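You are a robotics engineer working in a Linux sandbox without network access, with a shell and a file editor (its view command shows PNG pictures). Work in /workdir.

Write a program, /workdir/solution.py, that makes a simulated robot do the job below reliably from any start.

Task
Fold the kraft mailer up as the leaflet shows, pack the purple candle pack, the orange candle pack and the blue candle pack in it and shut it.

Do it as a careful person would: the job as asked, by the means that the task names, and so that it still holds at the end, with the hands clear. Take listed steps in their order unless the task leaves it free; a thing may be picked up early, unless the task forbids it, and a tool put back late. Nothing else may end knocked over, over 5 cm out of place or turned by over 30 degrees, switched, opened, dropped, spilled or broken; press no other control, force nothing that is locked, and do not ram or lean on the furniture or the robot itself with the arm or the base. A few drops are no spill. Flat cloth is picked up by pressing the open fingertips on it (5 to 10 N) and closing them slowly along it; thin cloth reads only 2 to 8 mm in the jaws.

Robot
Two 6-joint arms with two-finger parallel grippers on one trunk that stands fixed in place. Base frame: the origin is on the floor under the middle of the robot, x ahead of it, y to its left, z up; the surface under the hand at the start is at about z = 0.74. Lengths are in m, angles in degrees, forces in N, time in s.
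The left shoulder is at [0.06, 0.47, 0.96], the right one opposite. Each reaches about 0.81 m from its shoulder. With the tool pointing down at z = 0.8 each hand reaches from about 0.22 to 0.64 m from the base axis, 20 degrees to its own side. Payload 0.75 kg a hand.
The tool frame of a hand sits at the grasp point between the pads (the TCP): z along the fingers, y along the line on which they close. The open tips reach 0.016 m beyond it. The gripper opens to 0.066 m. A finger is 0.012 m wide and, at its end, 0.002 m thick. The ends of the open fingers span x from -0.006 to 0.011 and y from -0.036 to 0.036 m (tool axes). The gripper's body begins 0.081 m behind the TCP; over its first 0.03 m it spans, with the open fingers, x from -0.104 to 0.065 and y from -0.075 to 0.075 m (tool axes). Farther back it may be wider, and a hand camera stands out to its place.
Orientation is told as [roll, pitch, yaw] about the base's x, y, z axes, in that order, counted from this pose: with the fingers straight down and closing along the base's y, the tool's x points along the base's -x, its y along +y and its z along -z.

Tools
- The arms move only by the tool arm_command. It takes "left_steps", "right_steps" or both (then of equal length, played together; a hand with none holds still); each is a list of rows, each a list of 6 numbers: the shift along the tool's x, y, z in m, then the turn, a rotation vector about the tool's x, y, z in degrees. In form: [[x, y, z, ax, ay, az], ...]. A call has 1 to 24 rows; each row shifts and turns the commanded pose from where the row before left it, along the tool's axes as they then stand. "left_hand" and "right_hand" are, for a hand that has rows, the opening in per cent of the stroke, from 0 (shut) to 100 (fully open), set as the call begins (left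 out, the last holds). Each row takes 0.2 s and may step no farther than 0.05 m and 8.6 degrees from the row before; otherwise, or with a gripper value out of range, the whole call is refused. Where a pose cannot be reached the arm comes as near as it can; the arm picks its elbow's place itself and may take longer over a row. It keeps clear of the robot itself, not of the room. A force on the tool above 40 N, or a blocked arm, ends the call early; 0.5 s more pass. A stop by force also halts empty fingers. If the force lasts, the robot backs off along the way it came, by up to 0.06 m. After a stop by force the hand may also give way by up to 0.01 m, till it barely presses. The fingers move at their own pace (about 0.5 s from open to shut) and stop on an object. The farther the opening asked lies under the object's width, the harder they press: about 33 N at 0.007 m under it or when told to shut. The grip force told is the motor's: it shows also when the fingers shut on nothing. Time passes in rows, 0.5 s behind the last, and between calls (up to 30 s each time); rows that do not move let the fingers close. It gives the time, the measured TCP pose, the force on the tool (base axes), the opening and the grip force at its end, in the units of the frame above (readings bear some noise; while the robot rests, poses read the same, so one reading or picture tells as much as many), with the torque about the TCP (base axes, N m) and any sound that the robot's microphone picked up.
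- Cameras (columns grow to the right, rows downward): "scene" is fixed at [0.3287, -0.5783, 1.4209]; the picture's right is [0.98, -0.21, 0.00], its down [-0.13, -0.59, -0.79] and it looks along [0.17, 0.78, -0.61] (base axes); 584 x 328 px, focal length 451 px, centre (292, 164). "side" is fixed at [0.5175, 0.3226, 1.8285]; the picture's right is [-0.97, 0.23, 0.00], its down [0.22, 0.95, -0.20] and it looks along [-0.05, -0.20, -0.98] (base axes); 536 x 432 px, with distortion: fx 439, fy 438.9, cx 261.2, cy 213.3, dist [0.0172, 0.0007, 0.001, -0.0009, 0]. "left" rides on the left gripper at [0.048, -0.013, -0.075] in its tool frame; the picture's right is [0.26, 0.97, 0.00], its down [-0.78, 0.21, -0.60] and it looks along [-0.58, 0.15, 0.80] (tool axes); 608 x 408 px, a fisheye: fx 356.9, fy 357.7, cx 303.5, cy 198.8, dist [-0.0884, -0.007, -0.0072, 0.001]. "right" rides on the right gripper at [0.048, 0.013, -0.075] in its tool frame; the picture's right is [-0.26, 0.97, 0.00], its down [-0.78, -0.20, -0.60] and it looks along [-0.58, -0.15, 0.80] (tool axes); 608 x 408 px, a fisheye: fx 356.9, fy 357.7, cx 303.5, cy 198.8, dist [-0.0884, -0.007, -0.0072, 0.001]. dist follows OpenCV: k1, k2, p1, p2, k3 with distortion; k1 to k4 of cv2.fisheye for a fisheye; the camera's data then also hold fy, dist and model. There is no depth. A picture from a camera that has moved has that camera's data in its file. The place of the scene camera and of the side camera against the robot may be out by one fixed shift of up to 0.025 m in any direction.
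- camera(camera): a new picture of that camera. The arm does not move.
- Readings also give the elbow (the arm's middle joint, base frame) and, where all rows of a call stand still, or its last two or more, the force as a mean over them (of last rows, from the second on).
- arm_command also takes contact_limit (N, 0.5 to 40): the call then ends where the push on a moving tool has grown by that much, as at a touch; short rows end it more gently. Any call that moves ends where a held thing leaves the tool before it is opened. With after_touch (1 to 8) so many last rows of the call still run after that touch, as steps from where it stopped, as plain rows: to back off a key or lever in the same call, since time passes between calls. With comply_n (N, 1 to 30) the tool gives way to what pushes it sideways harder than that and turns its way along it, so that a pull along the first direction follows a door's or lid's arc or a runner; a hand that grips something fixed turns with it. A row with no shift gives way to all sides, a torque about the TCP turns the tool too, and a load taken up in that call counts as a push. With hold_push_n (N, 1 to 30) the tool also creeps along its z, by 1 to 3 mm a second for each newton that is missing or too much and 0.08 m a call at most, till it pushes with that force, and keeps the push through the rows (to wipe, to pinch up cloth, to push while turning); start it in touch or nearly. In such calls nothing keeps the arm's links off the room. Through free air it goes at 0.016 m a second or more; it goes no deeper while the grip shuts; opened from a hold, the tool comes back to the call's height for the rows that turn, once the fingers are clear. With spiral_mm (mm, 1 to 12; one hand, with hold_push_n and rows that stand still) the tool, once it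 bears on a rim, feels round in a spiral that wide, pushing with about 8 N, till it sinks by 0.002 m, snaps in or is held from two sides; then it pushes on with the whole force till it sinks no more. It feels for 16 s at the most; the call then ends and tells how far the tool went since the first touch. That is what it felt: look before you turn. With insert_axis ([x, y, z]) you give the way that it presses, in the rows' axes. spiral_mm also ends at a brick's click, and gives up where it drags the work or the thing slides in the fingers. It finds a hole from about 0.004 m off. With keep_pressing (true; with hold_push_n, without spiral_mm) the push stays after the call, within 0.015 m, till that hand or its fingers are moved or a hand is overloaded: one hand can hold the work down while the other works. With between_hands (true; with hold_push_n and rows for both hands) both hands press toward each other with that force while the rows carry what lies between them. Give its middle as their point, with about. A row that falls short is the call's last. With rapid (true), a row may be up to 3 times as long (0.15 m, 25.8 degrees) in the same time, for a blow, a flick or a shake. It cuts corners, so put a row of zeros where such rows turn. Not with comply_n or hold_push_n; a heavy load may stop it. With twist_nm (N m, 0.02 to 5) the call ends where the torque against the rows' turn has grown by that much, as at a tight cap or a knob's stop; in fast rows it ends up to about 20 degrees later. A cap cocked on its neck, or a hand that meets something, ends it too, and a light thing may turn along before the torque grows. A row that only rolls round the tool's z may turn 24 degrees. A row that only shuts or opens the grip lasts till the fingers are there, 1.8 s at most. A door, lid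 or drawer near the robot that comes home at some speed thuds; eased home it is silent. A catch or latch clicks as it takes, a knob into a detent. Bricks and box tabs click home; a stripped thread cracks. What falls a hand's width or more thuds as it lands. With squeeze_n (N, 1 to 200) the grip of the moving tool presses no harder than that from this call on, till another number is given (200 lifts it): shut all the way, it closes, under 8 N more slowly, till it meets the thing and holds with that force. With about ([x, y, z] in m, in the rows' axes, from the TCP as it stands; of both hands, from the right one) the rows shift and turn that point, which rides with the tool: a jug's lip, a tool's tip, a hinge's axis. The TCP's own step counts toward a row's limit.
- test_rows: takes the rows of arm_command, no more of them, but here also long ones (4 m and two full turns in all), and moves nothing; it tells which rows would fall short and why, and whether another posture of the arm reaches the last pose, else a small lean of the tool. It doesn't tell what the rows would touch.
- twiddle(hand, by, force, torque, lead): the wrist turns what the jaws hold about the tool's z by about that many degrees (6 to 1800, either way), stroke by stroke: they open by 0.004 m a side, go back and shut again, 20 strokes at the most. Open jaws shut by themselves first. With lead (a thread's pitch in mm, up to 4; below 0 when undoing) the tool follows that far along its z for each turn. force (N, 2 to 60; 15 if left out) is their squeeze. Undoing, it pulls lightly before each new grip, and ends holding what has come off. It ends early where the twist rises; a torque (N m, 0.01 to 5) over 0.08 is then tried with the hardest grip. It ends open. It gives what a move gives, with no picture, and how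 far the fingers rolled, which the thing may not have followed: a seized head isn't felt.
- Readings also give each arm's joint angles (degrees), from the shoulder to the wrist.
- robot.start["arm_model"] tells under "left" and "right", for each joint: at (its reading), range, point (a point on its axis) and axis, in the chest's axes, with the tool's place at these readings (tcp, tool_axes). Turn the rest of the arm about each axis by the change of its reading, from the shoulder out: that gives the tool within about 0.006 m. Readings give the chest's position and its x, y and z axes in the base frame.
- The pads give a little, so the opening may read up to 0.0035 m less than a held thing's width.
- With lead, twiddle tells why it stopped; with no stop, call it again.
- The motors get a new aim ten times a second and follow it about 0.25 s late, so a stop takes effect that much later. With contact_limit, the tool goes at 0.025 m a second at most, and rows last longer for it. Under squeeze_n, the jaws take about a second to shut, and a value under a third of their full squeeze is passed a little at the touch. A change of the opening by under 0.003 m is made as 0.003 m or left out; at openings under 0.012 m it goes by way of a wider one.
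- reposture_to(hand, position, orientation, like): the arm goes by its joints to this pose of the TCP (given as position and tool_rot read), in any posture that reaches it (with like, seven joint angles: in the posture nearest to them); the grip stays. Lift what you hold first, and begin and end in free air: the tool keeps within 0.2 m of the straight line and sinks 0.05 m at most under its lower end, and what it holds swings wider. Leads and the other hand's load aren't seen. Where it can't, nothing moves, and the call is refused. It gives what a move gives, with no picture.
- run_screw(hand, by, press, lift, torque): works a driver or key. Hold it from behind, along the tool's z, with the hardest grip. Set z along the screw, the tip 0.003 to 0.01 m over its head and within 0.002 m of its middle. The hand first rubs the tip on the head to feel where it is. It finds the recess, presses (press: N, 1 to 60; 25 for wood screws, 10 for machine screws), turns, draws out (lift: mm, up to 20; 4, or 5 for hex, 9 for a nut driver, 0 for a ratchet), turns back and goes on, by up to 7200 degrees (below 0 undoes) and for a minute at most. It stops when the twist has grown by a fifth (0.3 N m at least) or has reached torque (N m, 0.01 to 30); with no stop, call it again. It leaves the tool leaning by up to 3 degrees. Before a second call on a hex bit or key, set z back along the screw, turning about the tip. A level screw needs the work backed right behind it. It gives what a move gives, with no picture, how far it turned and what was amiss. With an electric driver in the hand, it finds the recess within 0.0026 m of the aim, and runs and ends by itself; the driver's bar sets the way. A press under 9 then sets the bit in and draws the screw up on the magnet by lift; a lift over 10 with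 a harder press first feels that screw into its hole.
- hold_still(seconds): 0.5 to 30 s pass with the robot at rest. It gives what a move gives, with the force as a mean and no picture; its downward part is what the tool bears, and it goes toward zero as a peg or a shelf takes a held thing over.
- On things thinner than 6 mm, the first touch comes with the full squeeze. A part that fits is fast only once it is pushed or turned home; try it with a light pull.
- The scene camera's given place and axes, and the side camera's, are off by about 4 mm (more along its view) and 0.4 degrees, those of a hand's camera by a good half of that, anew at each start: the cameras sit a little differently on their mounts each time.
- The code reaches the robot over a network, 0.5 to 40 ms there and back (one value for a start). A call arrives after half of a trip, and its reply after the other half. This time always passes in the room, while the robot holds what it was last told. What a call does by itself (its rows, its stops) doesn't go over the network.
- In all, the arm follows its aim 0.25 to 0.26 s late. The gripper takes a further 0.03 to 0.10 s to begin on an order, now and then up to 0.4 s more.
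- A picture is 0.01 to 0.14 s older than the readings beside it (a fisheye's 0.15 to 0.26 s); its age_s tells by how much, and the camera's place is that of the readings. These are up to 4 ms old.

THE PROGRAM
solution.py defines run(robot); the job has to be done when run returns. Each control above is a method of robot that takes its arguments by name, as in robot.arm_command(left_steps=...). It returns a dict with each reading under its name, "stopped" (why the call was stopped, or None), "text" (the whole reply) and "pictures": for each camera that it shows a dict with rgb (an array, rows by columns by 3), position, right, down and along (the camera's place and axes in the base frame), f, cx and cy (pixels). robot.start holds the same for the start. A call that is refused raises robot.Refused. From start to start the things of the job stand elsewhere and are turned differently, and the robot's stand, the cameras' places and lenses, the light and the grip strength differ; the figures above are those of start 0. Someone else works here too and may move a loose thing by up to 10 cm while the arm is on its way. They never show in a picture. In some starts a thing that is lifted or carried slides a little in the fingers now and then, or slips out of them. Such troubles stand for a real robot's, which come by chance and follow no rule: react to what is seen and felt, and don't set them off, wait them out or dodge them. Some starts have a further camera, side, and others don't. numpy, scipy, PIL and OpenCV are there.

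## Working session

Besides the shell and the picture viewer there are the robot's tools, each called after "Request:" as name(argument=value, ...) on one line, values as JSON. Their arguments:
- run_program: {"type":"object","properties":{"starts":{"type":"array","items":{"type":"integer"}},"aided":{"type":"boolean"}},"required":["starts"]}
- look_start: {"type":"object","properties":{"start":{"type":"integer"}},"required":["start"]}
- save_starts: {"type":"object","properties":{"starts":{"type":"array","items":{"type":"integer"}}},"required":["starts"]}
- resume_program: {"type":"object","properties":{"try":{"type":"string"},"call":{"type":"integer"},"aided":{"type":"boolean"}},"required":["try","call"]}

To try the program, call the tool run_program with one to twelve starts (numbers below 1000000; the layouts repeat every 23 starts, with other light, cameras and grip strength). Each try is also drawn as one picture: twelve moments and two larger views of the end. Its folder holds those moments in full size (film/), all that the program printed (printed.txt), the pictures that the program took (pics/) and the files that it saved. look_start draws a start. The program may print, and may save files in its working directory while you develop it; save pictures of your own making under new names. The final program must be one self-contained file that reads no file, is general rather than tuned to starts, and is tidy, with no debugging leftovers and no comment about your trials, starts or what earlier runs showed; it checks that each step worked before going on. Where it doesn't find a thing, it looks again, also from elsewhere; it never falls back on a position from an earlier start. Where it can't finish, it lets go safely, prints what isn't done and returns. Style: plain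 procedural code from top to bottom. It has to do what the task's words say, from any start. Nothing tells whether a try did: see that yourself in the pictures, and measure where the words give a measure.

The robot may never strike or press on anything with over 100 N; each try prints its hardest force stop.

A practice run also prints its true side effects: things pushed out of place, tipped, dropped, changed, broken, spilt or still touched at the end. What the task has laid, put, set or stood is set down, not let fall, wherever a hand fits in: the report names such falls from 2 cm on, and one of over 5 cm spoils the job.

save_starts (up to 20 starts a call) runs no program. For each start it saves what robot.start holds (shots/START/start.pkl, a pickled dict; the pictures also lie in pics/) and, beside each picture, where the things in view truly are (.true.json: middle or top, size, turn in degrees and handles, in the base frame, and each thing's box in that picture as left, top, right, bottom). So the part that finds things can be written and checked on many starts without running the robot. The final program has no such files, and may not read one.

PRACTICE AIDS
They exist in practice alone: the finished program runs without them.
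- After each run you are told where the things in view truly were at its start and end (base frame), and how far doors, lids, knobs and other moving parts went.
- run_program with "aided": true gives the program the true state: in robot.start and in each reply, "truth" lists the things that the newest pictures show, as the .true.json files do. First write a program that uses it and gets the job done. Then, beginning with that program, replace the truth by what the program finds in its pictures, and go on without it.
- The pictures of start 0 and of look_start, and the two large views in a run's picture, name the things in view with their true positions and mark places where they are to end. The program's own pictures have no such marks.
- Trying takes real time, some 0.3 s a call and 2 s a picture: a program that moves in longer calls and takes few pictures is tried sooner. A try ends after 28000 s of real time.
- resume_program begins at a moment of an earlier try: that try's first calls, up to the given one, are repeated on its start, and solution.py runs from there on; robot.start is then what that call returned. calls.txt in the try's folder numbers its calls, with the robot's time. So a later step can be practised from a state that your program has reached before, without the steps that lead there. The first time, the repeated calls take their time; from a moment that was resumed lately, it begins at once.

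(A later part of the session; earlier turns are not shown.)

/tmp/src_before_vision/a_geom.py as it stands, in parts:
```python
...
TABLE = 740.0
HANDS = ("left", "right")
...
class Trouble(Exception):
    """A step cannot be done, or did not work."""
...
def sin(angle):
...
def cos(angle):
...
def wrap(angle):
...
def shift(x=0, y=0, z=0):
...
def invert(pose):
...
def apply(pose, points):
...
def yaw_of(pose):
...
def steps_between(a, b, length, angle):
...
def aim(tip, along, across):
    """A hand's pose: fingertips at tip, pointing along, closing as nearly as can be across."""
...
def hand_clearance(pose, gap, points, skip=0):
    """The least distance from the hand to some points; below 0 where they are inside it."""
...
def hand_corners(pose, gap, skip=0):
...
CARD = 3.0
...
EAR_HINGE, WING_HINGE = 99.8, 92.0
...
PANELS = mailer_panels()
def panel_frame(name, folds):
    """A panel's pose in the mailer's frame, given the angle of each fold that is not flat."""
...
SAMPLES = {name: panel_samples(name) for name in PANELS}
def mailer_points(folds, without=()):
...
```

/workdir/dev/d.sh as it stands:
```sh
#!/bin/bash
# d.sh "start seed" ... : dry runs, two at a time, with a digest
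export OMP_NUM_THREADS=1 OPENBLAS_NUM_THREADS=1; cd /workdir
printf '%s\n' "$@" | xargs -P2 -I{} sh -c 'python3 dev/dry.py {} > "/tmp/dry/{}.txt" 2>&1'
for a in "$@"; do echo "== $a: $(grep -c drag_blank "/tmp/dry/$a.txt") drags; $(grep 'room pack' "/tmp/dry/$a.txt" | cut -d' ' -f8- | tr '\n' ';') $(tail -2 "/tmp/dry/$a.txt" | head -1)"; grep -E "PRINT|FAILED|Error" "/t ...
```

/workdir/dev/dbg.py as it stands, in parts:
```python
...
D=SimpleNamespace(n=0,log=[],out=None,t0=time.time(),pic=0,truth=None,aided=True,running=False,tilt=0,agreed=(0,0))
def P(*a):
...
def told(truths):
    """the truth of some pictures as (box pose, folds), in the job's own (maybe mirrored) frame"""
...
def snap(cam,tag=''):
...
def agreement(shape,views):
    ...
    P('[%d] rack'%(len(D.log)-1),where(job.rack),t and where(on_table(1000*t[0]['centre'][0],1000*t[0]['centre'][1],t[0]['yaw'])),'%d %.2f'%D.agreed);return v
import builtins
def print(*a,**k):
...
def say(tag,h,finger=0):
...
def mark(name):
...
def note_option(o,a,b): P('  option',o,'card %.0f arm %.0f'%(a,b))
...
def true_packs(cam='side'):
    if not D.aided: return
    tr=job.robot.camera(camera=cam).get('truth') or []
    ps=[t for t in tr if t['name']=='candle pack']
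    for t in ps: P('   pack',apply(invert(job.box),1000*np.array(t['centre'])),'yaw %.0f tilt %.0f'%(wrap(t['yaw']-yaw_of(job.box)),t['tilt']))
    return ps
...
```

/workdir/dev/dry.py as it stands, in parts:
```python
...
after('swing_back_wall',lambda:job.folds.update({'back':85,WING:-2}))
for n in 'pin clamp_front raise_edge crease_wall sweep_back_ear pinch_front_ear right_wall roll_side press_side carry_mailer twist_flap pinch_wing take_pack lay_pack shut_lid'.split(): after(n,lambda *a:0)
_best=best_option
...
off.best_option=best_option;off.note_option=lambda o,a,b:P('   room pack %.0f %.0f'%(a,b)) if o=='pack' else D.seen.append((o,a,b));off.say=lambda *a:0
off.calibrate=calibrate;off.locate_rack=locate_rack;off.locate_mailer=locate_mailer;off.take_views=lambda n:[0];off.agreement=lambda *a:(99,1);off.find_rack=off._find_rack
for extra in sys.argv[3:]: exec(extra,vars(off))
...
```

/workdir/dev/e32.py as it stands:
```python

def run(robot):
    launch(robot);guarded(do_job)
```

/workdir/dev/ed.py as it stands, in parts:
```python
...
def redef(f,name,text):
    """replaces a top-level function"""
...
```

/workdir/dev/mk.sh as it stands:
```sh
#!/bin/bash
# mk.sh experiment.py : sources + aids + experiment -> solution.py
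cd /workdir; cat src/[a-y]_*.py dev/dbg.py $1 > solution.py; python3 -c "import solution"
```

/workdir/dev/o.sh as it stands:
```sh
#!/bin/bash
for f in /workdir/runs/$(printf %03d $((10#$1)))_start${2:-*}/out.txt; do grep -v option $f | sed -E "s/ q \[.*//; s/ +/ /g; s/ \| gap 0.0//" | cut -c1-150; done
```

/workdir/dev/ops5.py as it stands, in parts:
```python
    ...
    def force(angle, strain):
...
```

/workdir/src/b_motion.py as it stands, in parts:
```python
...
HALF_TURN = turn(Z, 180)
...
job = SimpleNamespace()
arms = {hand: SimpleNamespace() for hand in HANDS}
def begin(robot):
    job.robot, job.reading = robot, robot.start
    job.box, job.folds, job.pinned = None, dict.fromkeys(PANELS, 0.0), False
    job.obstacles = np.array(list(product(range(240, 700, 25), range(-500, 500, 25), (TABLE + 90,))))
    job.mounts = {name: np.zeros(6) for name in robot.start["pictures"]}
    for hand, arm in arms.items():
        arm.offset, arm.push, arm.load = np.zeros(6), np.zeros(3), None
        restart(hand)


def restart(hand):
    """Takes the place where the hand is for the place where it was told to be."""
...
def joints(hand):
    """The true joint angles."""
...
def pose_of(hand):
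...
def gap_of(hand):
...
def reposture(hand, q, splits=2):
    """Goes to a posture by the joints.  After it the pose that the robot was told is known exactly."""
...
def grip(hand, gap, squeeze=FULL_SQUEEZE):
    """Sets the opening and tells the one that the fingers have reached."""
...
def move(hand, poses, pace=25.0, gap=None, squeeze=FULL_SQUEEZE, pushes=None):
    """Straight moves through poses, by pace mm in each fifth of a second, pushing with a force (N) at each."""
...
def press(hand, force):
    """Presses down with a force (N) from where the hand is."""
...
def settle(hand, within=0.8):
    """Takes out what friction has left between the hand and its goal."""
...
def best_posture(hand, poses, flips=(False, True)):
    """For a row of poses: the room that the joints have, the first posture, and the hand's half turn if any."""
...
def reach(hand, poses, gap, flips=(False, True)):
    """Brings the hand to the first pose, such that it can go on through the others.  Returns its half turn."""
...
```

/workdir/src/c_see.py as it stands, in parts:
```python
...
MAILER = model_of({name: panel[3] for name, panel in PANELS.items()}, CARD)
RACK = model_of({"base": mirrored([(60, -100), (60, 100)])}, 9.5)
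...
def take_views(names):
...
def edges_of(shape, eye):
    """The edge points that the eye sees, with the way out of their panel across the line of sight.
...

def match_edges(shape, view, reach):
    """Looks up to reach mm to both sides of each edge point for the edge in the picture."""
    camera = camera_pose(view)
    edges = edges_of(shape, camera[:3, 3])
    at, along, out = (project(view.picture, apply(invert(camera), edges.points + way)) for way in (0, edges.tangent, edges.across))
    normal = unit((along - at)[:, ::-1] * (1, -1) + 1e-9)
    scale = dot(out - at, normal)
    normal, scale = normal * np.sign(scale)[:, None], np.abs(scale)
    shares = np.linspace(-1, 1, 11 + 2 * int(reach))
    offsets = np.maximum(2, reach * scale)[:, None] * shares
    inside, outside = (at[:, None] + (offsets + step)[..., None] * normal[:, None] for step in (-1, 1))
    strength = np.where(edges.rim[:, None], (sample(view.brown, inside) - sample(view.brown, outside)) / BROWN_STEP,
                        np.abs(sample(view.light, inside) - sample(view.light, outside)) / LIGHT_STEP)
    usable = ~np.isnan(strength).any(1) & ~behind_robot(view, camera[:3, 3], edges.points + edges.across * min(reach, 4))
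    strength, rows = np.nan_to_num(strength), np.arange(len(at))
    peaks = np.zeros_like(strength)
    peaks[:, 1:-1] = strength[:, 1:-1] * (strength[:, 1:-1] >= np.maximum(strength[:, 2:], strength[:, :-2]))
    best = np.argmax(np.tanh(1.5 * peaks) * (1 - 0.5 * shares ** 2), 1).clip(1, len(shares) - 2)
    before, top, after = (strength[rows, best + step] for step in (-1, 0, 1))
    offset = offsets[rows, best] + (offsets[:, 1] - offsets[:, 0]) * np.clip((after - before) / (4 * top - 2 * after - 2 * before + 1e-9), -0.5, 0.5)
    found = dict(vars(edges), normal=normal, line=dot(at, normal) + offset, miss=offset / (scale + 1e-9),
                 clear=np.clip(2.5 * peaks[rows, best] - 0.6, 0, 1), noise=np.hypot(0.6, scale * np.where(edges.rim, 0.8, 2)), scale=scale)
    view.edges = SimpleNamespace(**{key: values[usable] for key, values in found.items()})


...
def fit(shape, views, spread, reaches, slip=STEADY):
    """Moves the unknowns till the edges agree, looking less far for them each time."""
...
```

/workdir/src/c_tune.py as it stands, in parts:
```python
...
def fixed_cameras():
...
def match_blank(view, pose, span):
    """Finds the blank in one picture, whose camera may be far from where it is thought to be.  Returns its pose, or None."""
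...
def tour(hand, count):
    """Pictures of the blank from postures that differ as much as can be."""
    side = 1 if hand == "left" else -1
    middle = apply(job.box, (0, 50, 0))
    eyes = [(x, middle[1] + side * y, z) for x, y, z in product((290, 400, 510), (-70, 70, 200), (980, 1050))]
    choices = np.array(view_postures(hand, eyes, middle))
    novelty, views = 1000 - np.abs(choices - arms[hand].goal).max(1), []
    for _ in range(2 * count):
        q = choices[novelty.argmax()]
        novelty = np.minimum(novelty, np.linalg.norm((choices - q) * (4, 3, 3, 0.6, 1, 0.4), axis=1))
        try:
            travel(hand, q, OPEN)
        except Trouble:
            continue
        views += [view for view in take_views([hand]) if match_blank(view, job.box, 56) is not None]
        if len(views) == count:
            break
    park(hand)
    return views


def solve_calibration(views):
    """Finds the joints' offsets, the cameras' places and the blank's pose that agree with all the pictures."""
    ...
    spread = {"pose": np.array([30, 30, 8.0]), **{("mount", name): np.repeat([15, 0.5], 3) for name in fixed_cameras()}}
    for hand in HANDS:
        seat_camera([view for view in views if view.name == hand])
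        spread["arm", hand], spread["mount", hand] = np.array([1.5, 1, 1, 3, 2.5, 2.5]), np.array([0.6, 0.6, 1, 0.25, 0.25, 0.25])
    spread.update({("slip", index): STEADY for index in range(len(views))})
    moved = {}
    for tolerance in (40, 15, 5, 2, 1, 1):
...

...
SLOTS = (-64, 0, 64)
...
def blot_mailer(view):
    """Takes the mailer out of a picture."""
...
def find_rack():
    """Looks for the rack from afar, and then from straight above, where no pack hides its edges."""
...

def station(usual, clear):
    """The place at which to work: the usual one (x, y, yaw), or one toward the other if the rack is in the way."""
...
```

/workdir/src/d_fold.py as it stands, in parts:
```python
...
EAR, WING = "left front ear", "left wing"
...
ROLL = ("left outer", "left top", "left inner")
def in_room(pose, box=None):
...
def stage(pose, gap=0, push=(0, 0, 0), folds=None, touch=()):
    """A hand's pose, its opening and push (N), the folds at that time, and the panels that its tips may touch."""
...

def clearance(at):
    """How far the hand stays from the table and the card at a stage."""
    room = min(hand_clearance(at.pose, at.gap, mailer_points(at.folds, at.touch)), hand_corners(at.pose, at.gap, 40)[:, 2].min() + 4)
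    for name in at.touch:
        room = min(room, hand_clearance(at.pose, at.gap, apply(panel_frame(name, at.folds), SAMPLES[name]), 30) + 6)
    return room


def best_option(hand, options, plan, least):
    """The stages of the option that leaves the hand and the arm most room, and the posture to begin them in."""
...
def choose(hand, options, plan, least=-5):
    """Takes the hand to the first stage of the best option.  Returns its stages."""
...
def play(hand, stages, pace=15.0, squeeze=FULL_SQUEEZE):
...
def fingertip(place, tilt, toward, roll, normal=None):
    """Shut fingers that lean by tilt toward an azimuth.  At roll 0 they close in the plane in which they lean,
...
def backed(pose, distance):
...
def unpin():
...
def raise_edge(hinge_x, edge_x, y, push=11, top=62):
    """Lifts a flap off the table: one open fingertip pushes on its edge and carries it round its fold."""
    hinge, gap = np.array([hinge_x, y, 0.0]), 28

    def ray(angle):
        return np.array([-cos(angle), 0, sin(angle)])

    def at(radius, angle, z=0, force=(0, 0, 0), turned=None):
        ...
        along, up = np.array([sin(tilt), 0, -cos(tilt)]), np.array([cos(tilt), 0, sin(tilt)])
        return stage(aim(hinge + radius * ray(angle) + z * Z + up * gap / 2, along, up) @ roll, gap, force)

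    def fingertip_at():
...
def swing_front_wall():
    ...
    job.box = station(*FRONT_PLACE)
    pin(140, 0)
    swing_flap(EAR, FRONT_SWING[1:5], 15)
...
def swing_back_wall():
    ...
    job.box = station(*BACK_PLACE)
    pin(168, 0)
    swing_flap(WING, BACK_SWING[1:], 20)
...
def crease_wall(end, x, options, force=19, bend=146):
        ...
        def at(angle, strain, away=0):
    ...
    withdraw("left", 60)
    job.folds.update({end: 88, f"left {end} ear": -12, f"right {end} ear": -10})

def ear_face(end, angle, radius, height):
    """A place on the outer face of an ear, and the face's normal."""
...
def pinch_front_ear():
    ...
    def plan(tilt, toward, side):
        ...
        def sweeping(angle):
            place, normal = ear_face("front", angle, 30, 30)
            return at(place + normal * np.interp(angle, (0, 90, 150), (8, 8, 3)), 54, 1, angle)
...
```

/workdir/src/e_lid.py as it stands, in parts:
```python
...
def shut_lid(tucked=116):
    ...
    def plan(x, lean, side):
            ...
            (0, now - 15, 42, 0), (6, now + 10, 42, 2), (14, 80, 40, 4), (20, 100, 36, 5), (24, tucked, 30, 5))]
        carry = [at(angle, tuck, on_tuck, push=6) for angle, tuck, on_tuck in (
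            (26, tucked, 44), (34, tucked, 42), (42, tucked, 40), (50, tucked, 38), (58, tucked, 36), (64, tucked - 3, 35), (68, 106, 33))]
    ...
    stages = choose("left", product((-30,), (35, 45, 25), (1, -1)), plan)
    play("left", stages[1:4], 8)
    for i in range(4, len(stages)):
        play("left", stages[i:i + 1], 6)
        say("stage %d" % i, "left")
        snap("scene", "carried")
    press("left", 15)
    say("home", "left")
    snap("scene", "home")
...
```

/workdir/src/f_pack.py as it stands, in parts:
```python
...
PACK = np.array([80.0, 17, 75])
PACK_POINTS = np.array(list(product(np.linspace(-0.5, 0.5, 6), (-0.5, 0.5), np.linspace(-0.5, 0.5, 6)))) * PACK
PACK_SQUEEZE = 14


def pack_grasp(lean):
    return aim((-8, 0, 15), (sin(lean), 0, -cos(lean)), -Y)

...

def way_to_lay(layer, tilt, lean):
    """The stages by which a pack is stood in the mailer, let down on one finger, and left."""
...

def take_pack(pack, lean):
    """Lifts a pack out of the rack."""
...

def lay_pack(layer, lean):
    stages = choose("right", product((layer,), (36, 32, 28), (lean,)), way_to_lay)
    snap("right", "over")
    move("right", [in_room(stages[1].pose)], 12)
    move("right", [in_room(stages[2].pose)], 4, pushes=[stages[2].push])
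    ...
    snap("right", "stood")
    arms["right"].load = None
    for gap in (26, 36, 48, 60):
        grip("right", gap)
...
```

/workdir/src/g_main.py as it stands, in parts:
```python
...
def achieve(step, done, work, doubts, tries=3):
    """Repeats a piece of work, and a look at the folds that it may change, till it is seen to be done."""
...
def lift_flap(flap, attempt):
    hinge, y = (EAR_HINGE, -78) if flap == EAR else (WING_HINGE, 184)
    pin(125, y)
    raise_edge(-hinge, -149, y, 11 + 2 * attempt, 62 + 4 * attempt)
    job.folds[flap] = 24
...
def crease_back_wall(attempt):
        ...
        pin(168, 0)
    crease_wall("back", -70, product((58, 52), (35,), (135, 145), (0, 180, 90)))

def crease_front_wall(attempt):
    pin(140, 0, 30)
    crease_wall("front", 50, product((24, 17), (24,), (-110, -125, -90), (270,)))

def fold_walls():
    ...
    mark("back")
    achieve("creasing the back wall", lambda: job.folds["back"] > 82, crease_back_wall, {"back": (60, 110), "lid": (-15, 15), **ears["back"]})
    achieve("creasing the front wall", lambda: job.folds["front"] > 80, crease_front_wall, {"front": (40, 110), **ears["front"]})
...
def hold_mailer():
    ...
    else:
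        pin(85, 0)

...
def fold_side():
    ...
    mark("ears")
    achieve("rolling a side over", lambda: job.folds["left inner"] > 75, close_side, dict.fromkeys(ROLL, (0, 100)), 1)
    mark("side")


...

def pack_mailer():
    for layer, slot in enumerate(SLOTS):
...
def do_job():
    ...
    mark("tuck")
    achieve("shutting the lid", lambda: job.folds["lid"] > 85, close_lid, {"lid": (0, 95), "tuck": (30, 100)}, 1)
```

Request:
resume_program(try="083_start20", call=395, aided=true)

```text
start 20: the program ran to its end; ended at 649 s after 60 calls; force stops 0; side effects: mailer right side is still touched; picture: runs/084_start20/film.png
truly, at the start (base frame, m): kraft mailer middle [0.415, 0.248, 0.741], turned -70.0 degrees; candle pack middle [0.309, -0.093, 0.787], turned -97.0 degrees; kraft mailer inside top [0.419, 0.249, 0.743], turned -70.0 degrees; candle pack middle [0.373, -0.101, 0.787], turned -97.0 degrees; candle pack middle [0.436, -0.108, 0.787], turned -97.0 degrees; kraft mailer front wall middle [0.334, 0.218, 0.741], turned to 0.0 degrees (shut 90.0, open 0.0); kraft mailer right front ear middle [0.377, 0.102, 0.741], turned to -0.0 degrees (shut 90.0, open 0.0); order rack middle [0.373, -0.101, 0.756], turned -97.0 degrees; kraft mailer right outer wall middle [0.461, 0.12, 0.741], turned to -0.0 degrees (shut 90.0, open 0.0); kraft mailer left front ear middle [0.293, 0.335, 0.741], turned to -0.0 degrees (shut 90.0, open 0.0); kraft mailer back wall middle [0.496, 0.277, 0.741], turned to -0.0 degrees (shut 90.0, open 0.0); kraft mailer right wall top middle [0.474, 0.086, 0.741], turned to 0.0 degrees (shut 90.0, open 0.0); kraft mailer left outer wall middle [0.368, 0.376, 0.741], turned to -0.0 degrees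 (shut 90.0, open 0.0); kraft mailer right back ear middle [0.537, 0.161, 0.741], turned to 0.0 degrees (shut 90.0, open 0.0); kraft mailer right inner wall middle [0.486, 0.053, 0.741], turned to 0.0 degrees (shut 90.0, open 0.0); kraft mailer left wall top middle [0.356, 0.409, 0.741], turned to 0.0 degrees (shut 90.0, open 0.0)
truly, at the end (base frame, m): kraft mailer middle [0.394, 0.235, 0.741], turned -96.0 degrees; candle pack middle [0.309, -0.093, 0.787], turned -97.0 degrees; kraft mailer inside top [0.398, 0.235, 0.743], turned -96.0 degrees; candle pack middle [0.373, -0.101, 0.787], turned -97.0 degrees; candle pack middle [0.436, -0.108, 0.787], turned -97.0 degrees; kraft mailer right outer wall middle [0.379, 0.1, 0.741], turned to -0.0 degrees (shut 90.0, open 0.0); kraft mailer right wall top middle [0.376, 0.064, 0.742], turned to 1.3 degrees (shut 90.0, open 0.0); kraft mailer right inner wall middle [0.372, 0.029, 0.742], turned to 0.4 degrees (shut 90.0, open 0.0); kraft mailer right front ear middle [0.321, 0.119, 0.772], turned to -10.4 degrees (shut 90.0, open 0.0); kraft mailer right back ear middle [0.441, 0.107, 0.773], turned to -15.4 degrees (shut 90.0, open 0.0); kraft mailer right lid wing middle [0.431, 0.115, 0.859], turned to 0.2 degrees (shut 90.0, open 0.0); kraft mailer left lid wing middle [0.456, 0.345, 0.859], turned to -1.0 degrees (shut 90.0, open 0.0); kraft mailer tuck flap middle [0.435, 0.231, 0.94], turned to 0.2 degrees (shut 90.0, open 0.0); kraft mailer front wall middle [0.339, 0.241, 0.774], turned to 87.2 degrees (shut 90.0, open 0.0); kraft mailer back wall middle [0.448, 0.229, 0.774], turned to 89.3 degrees (shut 90.0, open 0.0); order rack middle [0.373, -0.101, 0.756], turned -97.0 degrees
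truly, parts that move: kraft mailer front wall turns from 90 (shut) to 0 (open) degrees: 0 at the start, 0 to 146.9 on the way, 87.2 at the end; kraft mailer right front ear turns from 90 (shut) to 0 (open) degrees: -0 at the start, -24.4 to 0.9 on the way, -10.4 at the end; kraft mailer right outer wall turns from 90 (shut) to 0 (open) degrees: -0 at the start, -3.5 to 2.2 on the way, -0 at the end; kraft mailer left front ear turns from 90 (shut) to 0 (open) degrees: -0 at the start, -26 to 62.8 on the way, 1.3 at the end; kraft mailer back wall turns from 90 (shut) to 0 (open) degrees: -0 at the start, -0 to 149.6 on the way, 89.3 at the end; kraft mailer right wall top turns from 90 (shut) to 0 (open) degrees: 0 at the start, -0.5 to 1.6 on the way, 1.3 at the end; kraft mailer left outer wall turns from 90 (shut) to 0 (open) degrees: -0 at the start, -9.2 to 0.9 on the way, -0 at the end; kraft mailer right back ear turns from 90 (shut) to 0 (open) degrees: 0 at the start, -33.3 to 0.5 on the way, -15.4 at the end
```

```bash
cd /workdir; dev/o.sh 084 | tail -42; cat dev/mont.py
```

```text
#401 t574 [0] look (394 243 -93) d(0 1 -1) E(1 1 1) 253 0.95 
#402 t579 ear l -70 49 24 | err -4 5 6 | F -4 2 -0
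#404 t587 [1] ~held (387 236 -94) ba=71 Lfrea=-3 Lbaea=165
#411 t596 [2] LOOK (394 241 -93) d(2 1 0) E(3 -2 1) 371 0.93 ba=71/71 Lbaea=98 2s
#417 t608 [3] look (396 244 -93) d(-3 1 -0) E(5 2 1) 334 0.97 
#419 t612 nudge l -80 53 51 | err -0 -1 2 | F 0 13 -5
#426 t622 [4] LOOK (394 242 -93) d(3 -2 0) E(3 -1 1) 366 0.93 ba=90/90 Lbaea=96 1s
#431 t629 [5] look (394 241 -93) d(0 -0 -0) E(2 -1 1) 416 0.95 Lfrea*=-12/-3 
#432 t629 [6] ~before (387 236 -94) Lfrea=-3
#433 t631 st0 l -125 -85 32 | err -1 -1 1 | F -1 -4 3 | gap 54.0
#434 t631 [7] ~st (387 236 -94) Lfrea=-3
#435 t632 st2 l -130 -63 32 | err 1 -3 1 | F -1 -6 3 | gap 54.0
#436 t632 [8] ~st (387 236 -94) fr=91 Lfrea=8
#437 t633 st4 l -129 -47 32 | err -1 -4 -0 | F -3 -7 2 | gap 53.8
#438 t633 [9] ~st (387 236 -94) fr=104 Lfrea=15
#439 t634 st6 l -128 -34 32 | err -11 -4 -1 | F -11 -12 10 | gap 53.1
#440 t634 [10] ~st (388 236 -94) TILT2 fr=125 Lfrea=16 Lou=-9 Lto=6
#441 t635 st8 l -107 -29 33 | err -8 -4 -0 | F -5 -7 3 | gap 53.8
#442 t635 [11] ~st (393 235 -96) fr=123
#443 t636 st10 l -73 -31 42 | err -3 -4 -1 | F -2 -1 -6 | gap 53.8
#444 t636 [12] ~st (393 235 -96) fr=116
#445 t637 st12 l -69 -53 41 | err 1 -2 1 | F 1 -0 -3 | gap 6.3
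#446 t637 [13] ~st (393 235 -96) fr=93
#447 t641 ear l -69 -55 41 | err 1 -2 1 | F 1 -0 -2 | gap 6.3
#448 t641 [14] ~held (393 235 -96) fr=94
#455 t648 [15] LOOK (401 241 -95) d(-0 7 -2) E(2 -0 1) 371 0.92 fr=86/87 Lfrea=2 2s
#455 t648 FAILED Trouble('folding in a front ear did not work') achieve:1789 < f:2153 < guarded:2063
#455 t648 real 681
"""mont.py RUN START 'indices' [cols] [scale] [cams]"""
import sys;sys.path.insert(0,'/workdir/dev')
from off import *
no,s=int(sys.argv[1]),(None if sys.argv[2]=='-' else sys.argv[2]);ims=[]
for i in eval(sys.argv[3]):
    views,e=logged(no,s,i)
    for v in views:
        if len(sys.argv)>6 and v.name not in sys.argv[6].split(','): continue
        im=v.picture['rgb'].copy();cv2.putText(im,'%d %s'%(i,e['tag']),(5,20),0,.7,(255,0,0),2);ims.append(im)
montage(ims,'/workdir/m1.png',cols=int(sys.argv[4]) if len(sys.argv)>4 else 3,scale=float(sys.argv[5]) if len(sys.argv)>5 else .8)
```

```bash
cd /workdir; cat dev/see.py; OMP_NUM_THREADS=1 python3 dev/see.py 83 20 '[74,63]'
```

```text
"""see.py RUN START 'indices' [cols] [scale]: the fitted model over the pictures"""
import sys;sys.path.insert(0,'/workdir/dev')
from off import *
ims=[]
for i in eval(sys.argv[3]):
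    views,e=logged(int(sys.argv[1]),None if sys.argv[2]=='-' else sys.argv[2],i)
    for v in views:
        if 'box2' not in e: im=v.picture['rgb'].copy();t=''
        else:
            sh=SimpleNamespace(model=MAILER,pose=e['box2'],folds=dict(e['folds2']));t='%d %.2f'%_agreement(sh,[v]) if 0 else '%d %.2f'%agreement(sh,[v]);im=drawn(sh,v)
        im=np.ascontiguousarray(im);cv2.putText(im,'%d %s %s'%(i,v.name,t),(5,20),0,.7,(255,0,0),2);ims.append(im)
montage(ims,'/workdir/m1.png',cols=int(sys.argv[4]) if len(sys.argv)>4 else 3,scale=float(sys.argv[5]) if len(sys.argv)>5 else .85)
```

View /workdir/m1.png

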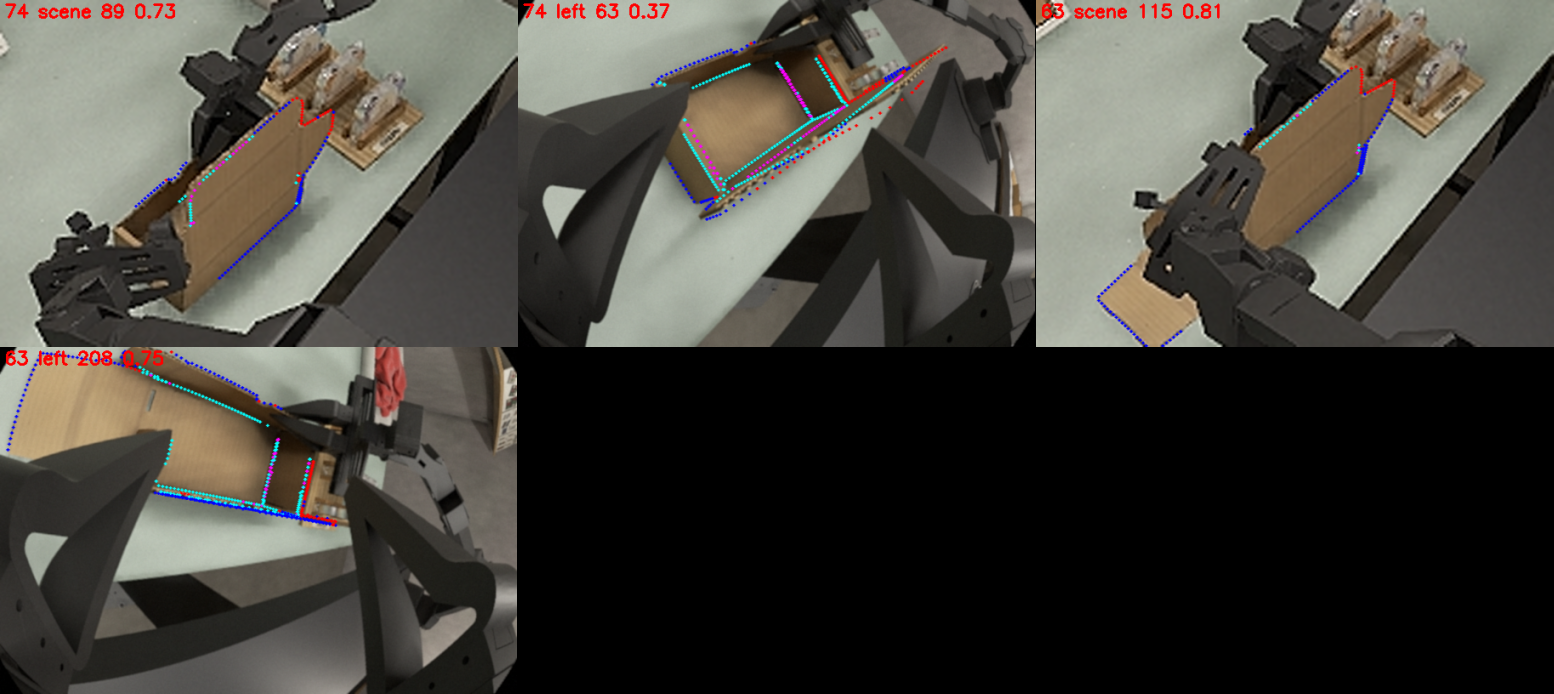

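```bash
cd /workdir; cp -r src /tmp/src_083; cat > /tmp/ed1.py <<'E'
import sys;sys.path.insert(0,'/workdir/dev');from ed import *
# obstacles in the clearance
redef('d','clearance','''
def clearance(at):
    """How far the hand stays from the table, the card and the rack at a stage."""
    room = min(hand_clearance(at.pose, at.gap, mailer_points(at.folds, at.touch)), hand_corners(at.pose, at.gap, 40)[:, 2].min() + 4,
               hand_clearance(in_room(at.pose), at.gap, job.obstacles) - 6)
    for name in at.touch:
        room = min(room, hand_clearance(at.pose, at.gap, apply(panel_frame(name, at.folds), SAMPLES[name]), 30) + 6)
    return room
''')
redef('d','pin','''
def pin(*spots, force=27):
    """Presses the mailer on the table with the right fingertips, at the spot where they have most room."""
    unpin()
    lying = [name for name in PANELS if panel_frame(name, job.folds)[2, 2] > 0.98]

    def plan(place, tilt, toward):
        way = job.box[:3, :3].T @ (cos(toward), sin(toward), 0)
        spot = fingertip((*place, CARD), tilt, np.degrees(np.arctan2(way[1], way[0])), 270, Z)
        return [stage(pose, touch=lying) for pose in (backed(shift(z=12) @ spot, 40), shift(z=12) @ spot, shift(z=-1) @ spot)]

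    stages = choose("right", product(spots, (44, 36, 51), (-113, -100, -126, -140, -155, -87)), plan)
    job.pinned, arms["right"].clamping = True, False
    play("right", stages[1:], 12)
    press("right", force)
    say("pin", "right")
''')
sub('d','pin(140, 0)','pin((140, 0))')
sub('d','pin(168, 0)','pin((168, 0), (140, 0))')
sub('g','pin(168, 0)','pin((168, 0), (140, 0))')
sub('g','pin(140, 0, 30)','pin((140, 0), (120, 0), force=30)')
sub('g','pin(85, 0)','pin((85, 0))')
sub('g','''    hinge, y = (EAR_HINGE, -78) if flap == EAR else (WING_HINGE, 184)
    pin(125, y)
''','''    hinge, y, aside = (EAR_HINGE, -78, -30) if flap == EAR else (WING_HINGE, 184, 102)
    pin((125, y), (125, aside))
''')
sub('d','''        return stage(aim(hinge + radius * ray(angle) + z * Z + up * gap / 2, along, up) @ roll, gap, force)
''','''        force = force + force[0] * slant * Y
        return stage(aim(hinge + radius * ray(angle) + z * Z + up * gap / 2, along, up) @ roll, gap, force)
''')
sub('d','''    hinge, gap = np.array([hinge_x, y, 0.0]), 28
''','''    hinge, gap = np.array([hinge_x, y, 0.0]), 28
    to_pin = apply(invert(job.box), pose_of("right")[:3, 3]) - (edge_x, y, 0)
    slant = to_pin[1] / to_pin[0]
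''')
# creases
sub('g','product((58, 52), (35,), (135, 145), (0, 180, 90)))','product((58, 54, 50), (35,), (135, 142, 128), (0, 180)))')
sub('g','product((24, 17), (24,), (-110, -125, -90), (270,))','product((21, 15), (32, 27), (-100, -112, -88), (270,))')
sub('g','''job.folds["back"] > 82, crease_back_wall, {"back": (60, 110), "lid": (-15, 15), **ears["back"]})''','''job.folds["back"] > 87, crease_back_wall, {"back": (60, 110), **ears["back"]})''')
sub('d','''    job.folds.update({end: 88, f"left {end} ear": -12, f"right {end} ear": -10})''','''    press("right", 25)
    job.folds.update({end: 88, f"left {end} ear": -6, f"right {end} ear": -10})''')
# front ear
sub('d','''ear_face("front", angle, 30, 30)''','''ear_face("front", angle, np.interp(angle, (50, 90), (40, 30)), np.interp(angle, (60, 122), (16, 30)))''')
# fixed cameras
sub('s','''        views += [view for view in take_views([hand]) if match_blank(view, job.box, 56) is not None]
        if len(views) == count:
            break
''','''        cameras = [hand] + fixed_cameras() * (stop % 4 == 0)
        views += [view for view in take_views(cameras) if match_blank(view, job.box, 56) is not None]
        if sum(view.name == hand for view in views) == count:
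            break
''')
sub('s','for _ in range(2 * count):','for stop in range(2 * count):')
sub('s','''            for hand in HANDS:
                restart(hand)
''','''            job.mounts = {name: mount for name, mount in job.mounts.items() if any(view.name == name for view in views)}
            for hand in HANDS:
                restart(hand)
''')
# the rack behind an edge
sub('s','''def match_edges(''','''def before_rack(eye, points):
    """Which points have the rack, which is brown too, behind them."""
    behind = eye + (points - eye) * ((TABLE + 15 - eye[2]) / np.minimum(points[:, 2] - eye[2], -1))[:, None]
    return (np.abs(apply(invert(job.rack), behind)[:, :2]) < (70, 110)).all(1)


def match_edges(''')
sub('s','''    edges = edges_of(shape, camera[:3, 3])
    at, along''','''    edges = edges_of(shape, camera[:3, 3])
    if shape.model is MAILER and job.rack is not None:
        edges.rim &= ~before_rack(camera[:3, 3], edges.points)
    at, along''')
sub('b','job.box, job.folds, job.pinned = None, dict','job.box, job.rack, job.folds, job.pinned = None, None, dict')
sub('g','''dict.fromkeys(ROLL, (0, 100)), 1)
''','''dict.fromkeys(ROLL, (0, 100)), 1)
    job.folds.update(zip(ROLL, (90, 92, 88)))
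''')
sub('D','''    for t in ps: P('   pack',apply(invert(job.box),1000*np.array(t['centre'])),'yaw %.0f tilt %.0f'%(wrap(t['yaw']-yaw_of(job.box)),t['tilt']))''',
'''    box=told([tr])[0];box=job.box if box is None else box
    P('   packs',*['(%.0f %.0f %.0f y%.0f t%.0f)'%(*apply(invert(box),1000*np.array(t['centre'])),wrap(t['yaw']-yaw_of(box)),t['tilt']) for t in ps if t['tilt']<80 or np.hypot(*apply(invert(box),1000*np.array(t['centre']))[:2])<120])''')
E
python3 /tmp/ed1.py; grep -n "pin(" src/*.py; sed -n '/def raise_edge/,/def fingertip_at/p' src/d_fold.py
```

```text
src/a_geom.py:56:def spin(axis, angle):
src/a_geom.py:63:    axes = spin(axis, angle)
src/a_geom.py:76:    return frame((x, y, TABLE), spin(Z, yaw))
src/a_geom.py:123:    r1 = spin(Z, q[0])
src/a_geom.py:124:    r2 = r1 @ spin(Y, q[1])
src/a_geom.py:125:    r3 = r2 @ spin(Y, q[2])
src/a_geom.py:126:    r4 = r3 @ spin(Z, q[3])
src/a_geom.py:127:    r5 = r4 @ spin(Y, q[4])
src/a_geom.py:128:    r6 = r5 @ spin(Z, q[5])
src/a_geom.py:151:    w = (spin(Z, arm[0]) @ spin(Y, arm[1] + arm[2])).T @ pose[:3, :3]
src/c_see.py:207:            shape.pose = shape.pose @ frame((*part[:2], 0), spin(Z, part[2]))
src/d_fold.py:82:    pose = aim(place, leaning(tilt, toward), spin(Z, toward) @ (-cos(tilt), 0, sin(tilt))) @ turn(Z, roll)
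src/d_fold.py:102:def unpin():
src/d_fold.py:111:def pin(*spots, force=27):
src/d_fold.py:113:    unpin()
src/d_fold.py:264:    pin((140, 0))
src/d_fold.py:269:    unpin()
src/d_fold.py:280:    pin((168, 0), (140, 0))
src/e_lid.py:12:        grasp = aim(place, spin(Z, -slant if flap == WING else slant) @ -outward, side * Z)
src/e_lid.py:72:            pose = aim(middle, spin(across, lean) @ np.cross(across, -X), side * across)
src/f_pack.py:17:    upright = frame((0, 0, PACK[2] / 2), spin(Z, 90))
src/g_main.py:51:    pin((125, y), (125, aside))
src/g_main.py:54:    unpin()
src/g_main.py:74:        pin((168, 0), (140, 0))
src/g_main.py:79:    pin((140, 0), (120, 0), force=30)
src/g_main.py:100:        pin((85, 0))
src/g_main.py:115:        unpin()
src/g_main.py:149:    unpin()
src/g_main.py:172:    unpin()
def raise_edge(hinge_x, edge_x, y, push=11, top=62):
    """Lifts a flap off the table: one open fingertip pushes on its edge and carries it round its fold."""
    hinge, gap = np.array([hinge_x, y, 0.0]), 28
    to_pin = apply(invert(job.box), pose_of("right")[:3, 3]) - (edge_x, y, 0)
    slant = to_pin[1] / to_pin[0]

    def ray(angle):
        return np.array([-cos(angle), 0, sin(angle)])

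    def at(radius, angle, z=0, force=(0, 0, 0), turned=None):
        tilt = 14 - 0.7 * (angle if turned is None else turned)
        along, up = np.array([sin(tilt), 0, -cos(tilt)]), np.array([cos(tilt), 0, sin(tilt)])
        force = force + force[0] * slant * Y
        return stage(aim(hinge + radius * ray(angle) + z * Z + up * gap / 2, along, up) @ roll, gap, force)

    def fingertip_at():Traceback (most recent call last):
  File "/tmp/ed1.py", line 57, in <module>
    sub('s','''        views += [view for view in take_views([hand]) if match_blank(view, job.box, 56) is not None]
    ~~~^^^^^^^^^^^^^^^^^^^^^^^^^^^^^^^^^^^^^^^^^^^^^^^^^^^^^^^^^^^^^^^^^^^^^^^^^^^^^^^^^^^^^^^^^^^^^^^^^^^^^^^^^^^^
            if len(views) == count:
            ^^^^^^^^^^^^^^^^^^^^^^^
    ...<4 lines>...
                break
                ^^^^^
    ''')
    ^^^^
  File "/workdir/dev/ed.py", line 3, in sub
    f='/workdir/'+f;s=open(f).read();assert s.count(a)>=1,(f,a);open(f,'w').write(s.replace(a,b,n))
                                            ^^^^^^^^^^^^^
AssertionError: ('/workdir/src/c_see.py', '        views += [view for view in take_views([hand]) if match_blank(view, job.box, 56) is not None]\n        if len(views) == count:\n            break\n')
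```

```bash
cd /workdir; python3 - <<'E'
s=open('/tmp/ed1.py').read()
s="import sys;sys.path.insert(0,'/workdir/dev');from ed import *\n"+s[s.index('# fixed cameras'):]
a,b=s.split('# the rack behind')
exec(a.replace("sub('s'","sub('t'")+'#'+b)
E
cat > /tmp/ed2.py <<'E'
import sys;sys.path.insert(0,'/workdir/dev');from ed import *
redef('f','take_pack','''
def take_pack(slot):
    """Lifts the pack out of a slot of the rack.  Tells whether there was one."""
    mailer = apply(job.box, mailer_points(job.folds))
    for _ in range(3):
        pack = job.rack @ shift(0, slot, 47)
        ways = [[shift(z=60) @ grasp, grasp, shift(z=70) @ grasp] for grasp in (pack @ PACK_GRASP, pack @ HALF_TURN @ PACK_GRASP)]
        way = max(ways, key=lambda poses: min(best_posture("right", poses, (False,))[0], *(hand_clearance(pose, 44, mailer) for pose in poses)))
        note_option("pack", min(hand_clearance(pose, 44, mailer) for pose in way), best_posture("right", way, (False,))[0])
        reach("right", way, 44, (False,))
        if rack_still_there():
            break
        find_rack()
    move("right", way[1:2], 12)
    settle("right")
    found = grip("right", 0, PACK_SQUEEZE) > PACK[1] / 2
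    say("gripped", "right")
    reposture("right", joints("right"))
    move("right", way[2:], 12)
    say("lifted", "right")
    if found:
        arms["right"].load = apply(invert(PACK_GRASP), PACK_POINTS)
        check_hold()
    return found


def check_hold():
    if gap_of("right") < PACK[1] / 2:
        arms["right"].load = None
        raise Trouble("a pack has slipped out of the fingers")
''')
redef('f','pack_grasp','')
sub('f','''PACK_SQUEEZE = 14



''','''PACK_GRASP = aim((-8, 0, 15), (sin(16), 0, -cos(16)), -Y)
PACK_SQUEEZE = 14
''')
sub('f','pack_grasp(lean)','PACK_GRASP',9)
sub('f','way_to_lay(layer, tilt, lean)','way_to_lay(layer, tilt)')
sub('f','''def lay_pack(layer, lean):
    stages = choose("right", product((layer,), (36, 32, 28), (lean,)), way_to_lay)
    snap("right", "over")
''','''def lay_pack(layer):
    stages = choose("right", product((layer,), (36, 32, 28)), way_to_lay)
    check_hold()
    snap("right", "over")
''')
sub('f','''    arms["right"].load = None
    for gap in (26, 36, 48, 60):''','''    check_hold()
    arms["right"].load = None
    job.packed += 1
    for gap in (26, 36, 48, 60):''')
sub('t','''def station(''','''def rack_still_there():
    """Looks at the rack once more when the right hand has arrived over it."""
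    views = take_views(fixed_cameras() + ["right"])
    rack = SimpleNamespace(model=RACK, pose=job.rack, folds={})
    for view in views:
        blot_mailer(view)
    fit(rack, views, {"pose": (5, 5, 2)}, (6, 4, 3))
    return agreement(rack, views)[1] > 0.6 and steps_between(rack.pose, job.rack, 6, 4) < 1


def station(''')
redef('g','pack_mailer','''
def pack_one(attempt):
    while arms["right"].load is None:
        if not job.slots:
            raise Trouble("no pack is left in the rack")
        find_rack()
        take_pack(job.slots[0])
        job.slots.pop(0)
    lay_pack(job.packed)
    snap("right", "laid")
    true_packs("right")


def pack_mailer():
    job.slots, job.packed = list(SLOTS), 0
    for layer in range(len(SLOTS)):
        achieve("packing a candle pack", lambda: job.packed > layer, pack_one, {})
    mark("packed")
''')
sub('D','''import builtins''','''_rack_still_there=rack_still_there
def rack_still_there():
    r=_rack_still_there();P('rack still',r,'%d %.2f'%D.agreed);return r
import builtins''')
sub('e','''    play("left", stages[1:4], 8)
    for i in range(4, len(stages)):
        play("left", stages[i:i + 1], 6)
        say("stage %d" % i, "left")
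        snap("scene", "carried")
''','''    play("left", stages[1:4], 8)
    play("left", stages[4:6], 6)
    snap("scene", "swept")
    play("left", stages[6:12], 6)
    snap("scene", "carried")
    play("left", stages[12:], 6)
''')
sub('e','carry = [at(angle, tuck, on_tuck, push=6)','carry = [at(max(lid, angle), tuck, on_tuck, push=6)')
sub('g','''"tuck": (30, 100)}, 1)''','''"tuck": (30, 100)})''')
E
python3 /tmp/ed2.py; sed -n 1,25p src/f_pack.py; grep -n "def look" -A12 src/c_tune.py
```

```text
# ---------------------------------------------------------------- packing
# A pack's frame has the origin in its middle, y across its thickness, and z up as it stands in the rack.

PACK = np.array([80.0, 17, 75])
PACK_POINTS = np.array(list(product(np.linspace(-0.5, 0.5, 6), (-0.5, 0.5), np.linspace(-0.5, 0.5, 6)))) * PACK
PACK_GRASP = aim((-8, 0, 15), (sin(16), 0, -cos(16)), -Y)
PACK_SQUEEZE = 14


def leaning_pack(layer, tilt):
    """A pack that stands on its edge on the packs below it, tilted toward where it is to lie."""
    upright = frame((0, 0, PACK[2] / 2), spin(Z, 90))
    return shift(5 * layer - 46, 8, CARD + PACK[1] * layer) @ turn(Y, tilt) @ shift(x=-PACK[1] / 2) @ upright


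def way_to_lay(layer, tilt):
    """The stages by which a pack is stood in the mailer, let down on one finger, and left."""
    down = leaning_pack(layer, tilt) @ PACK_GRASP
    over = shift(z=76 - 17 * layer) @ leaning_pack(layer, tilt + 8) @ PACK_GRASP
    away = shift(14, 0, -4) @ down
    return [stage(over, PACK[1]), stage(shift(z=12) @ down, PACK[1]), stage(down, PACK[1], (0, 0, -3)),
            stage(down, 60), stage(away, 60), stage(shift(0, 0, 25) @ away, 60), stage(shift(z=-20) @ over, 60)]

14:def looking(eye, target, roll):
15-    """The hand's pose that has its camera at eye, and the target in the clear part of the picture."""
16-    return aim(eye, np.subtract(target, eye), Y) @ turn(Z, roll) @ turn(Y, 24) @ shift(-46, 0, 93)
17-
18-
19-def view_postures(hand, eyes, target, rolls=range(0, 360, 45)):
20-    """The postures in which the hand sees a target from one of some places."""
21-    points = surroundings()
22-    return [q for eye, roll in product(eyes, rolls) for q in postures(hand, looking(eye, target, roll))
23-            if joint_room(q) > 12 and room_around(hand, q, OPEN, points) > 25]
24-
25-
26-def match_blank(view, pose, span):
--
176:def look(doubts={}):
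177-    """Finds the mailer's pose and the folds in doubt, from more than one place if need be."""
178-    views = []
179-    for choice in range(3):
180-        park("left", choice)
181-        if not job.pinned:
182-            park("right", choice)
183-        views += take_views(cameras_on_mailer())
184-        if locate_mailer(views, doubts):
185-            return
186-    raise Trouble("the mailer does not look as it should")
187-
188-
```

```bash
cd /workdir; sed -i 's/^off.calibrate=calibrate;/off.rack_still_there=lambda:True;off.true_packs=lambda *a:0;off.calibrate=calibrate;/; s/.back.:85,WING:-2/"back":81,"lid":5,WING:0/g' dev/dry.py; sed -i "s/^for n in 'pin clamp_front raise_edge crease_wall/after('crease_wall',lambda end,*a:job.folds.update({end:92 if end=='back' else 87}))\nfor n in 'pin clamp_front raise_edge/" dev/dry.py; dev/d.sh "14 1" "5 2"; dev/mk.sh dev/e32.py; grep -h room "/tmp/dry/14 1.txt" "/tmp/dry/5 2.txt"| cut -d' ' -f6- | tr '\n' ';'
```

```text
== 14 1: 5 drags; 106 37;52 25;11 3; #532 t1216 real 74
== 5 2: 4 drags; 31 25;85 27;87 34; #529 t1233 real 74
room ((125, -30), 51, -87):8/1;room ((140, 0), 44, -126):8/10;room ((125, 102), 51, -155):8/11;room ((168, 0), 44, -140):8/18;room (54, 35, 128, 180):2/2;room ((140, 0), 44, -126):8/12;room (21, 32, -88, 270):8/6;room (54, 212):-7/13;room (-80, 58, 136, 90):4/6;room (12, 225, -1):2/3;room (60, 50):8/10;room (-22, 18, 0):-11/5;room (-16, 50, 200):2/45;room (20, 50):3/5;room (54, 212):-4/18;room (-80, 52, 146, 270):-1/0;room (20, 225, -1):6/12;room (-14, 6, 180):-2/8;room (-16, 50, 200):6/32;room (172, 35, 1):8/12;room (15, 1):8/40;room pack 106 37;room (0, 32):-1/5;room pack 52 25;room (1, 28):0/3;room pack 11 3;room (2, 28):-3/6;room (30, 50):-1/18;room (172, 25, -1):8/27;room (15, 1):8/30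;room (-10, 35, -1):2/10;room (-30, 25, -1):8/2;room ((125, -78), 36, -113):8/12;room ((140, 0), 44, -140):8/16;room ((125, 102), 44, -155):8/11;room ((140, 0), 36, -140):8/13;room (58, 35, 135, 180):1/1;room ((140, 0), 44, -140):8/15;room (21, 32, -112, 270):4/7;room (54, 212):-7/12;room (-80, 58, 136, 90):4/6;room (12, 225, -1):2/4;room (50, 50):8/9;room (-22, 18, 0):-7/4;room (-16, 50, 200):6/40;room (30, 38):8/2;room (50, 212):-4/15;room (-80, 58, 146, 270):1/4;room (20, 225, -1):6/11;room (-14, 12, 180):-4/6;room (-16, 44, 200):8/35;room (172, 35, 1):8/13;room (15, 1):8/40;room pack 31 25;room (0, 28):6/12;room pack 85 27;room (1, 28):3/15;room pack 87 34;room (2, 28):-1/19;room (30, 50):-2/18;room (172, 15, -1):8/18;room (15, 1):8/15;room (-10, 35, -1):3/16;room (-30, 35, -1):7/10;
```

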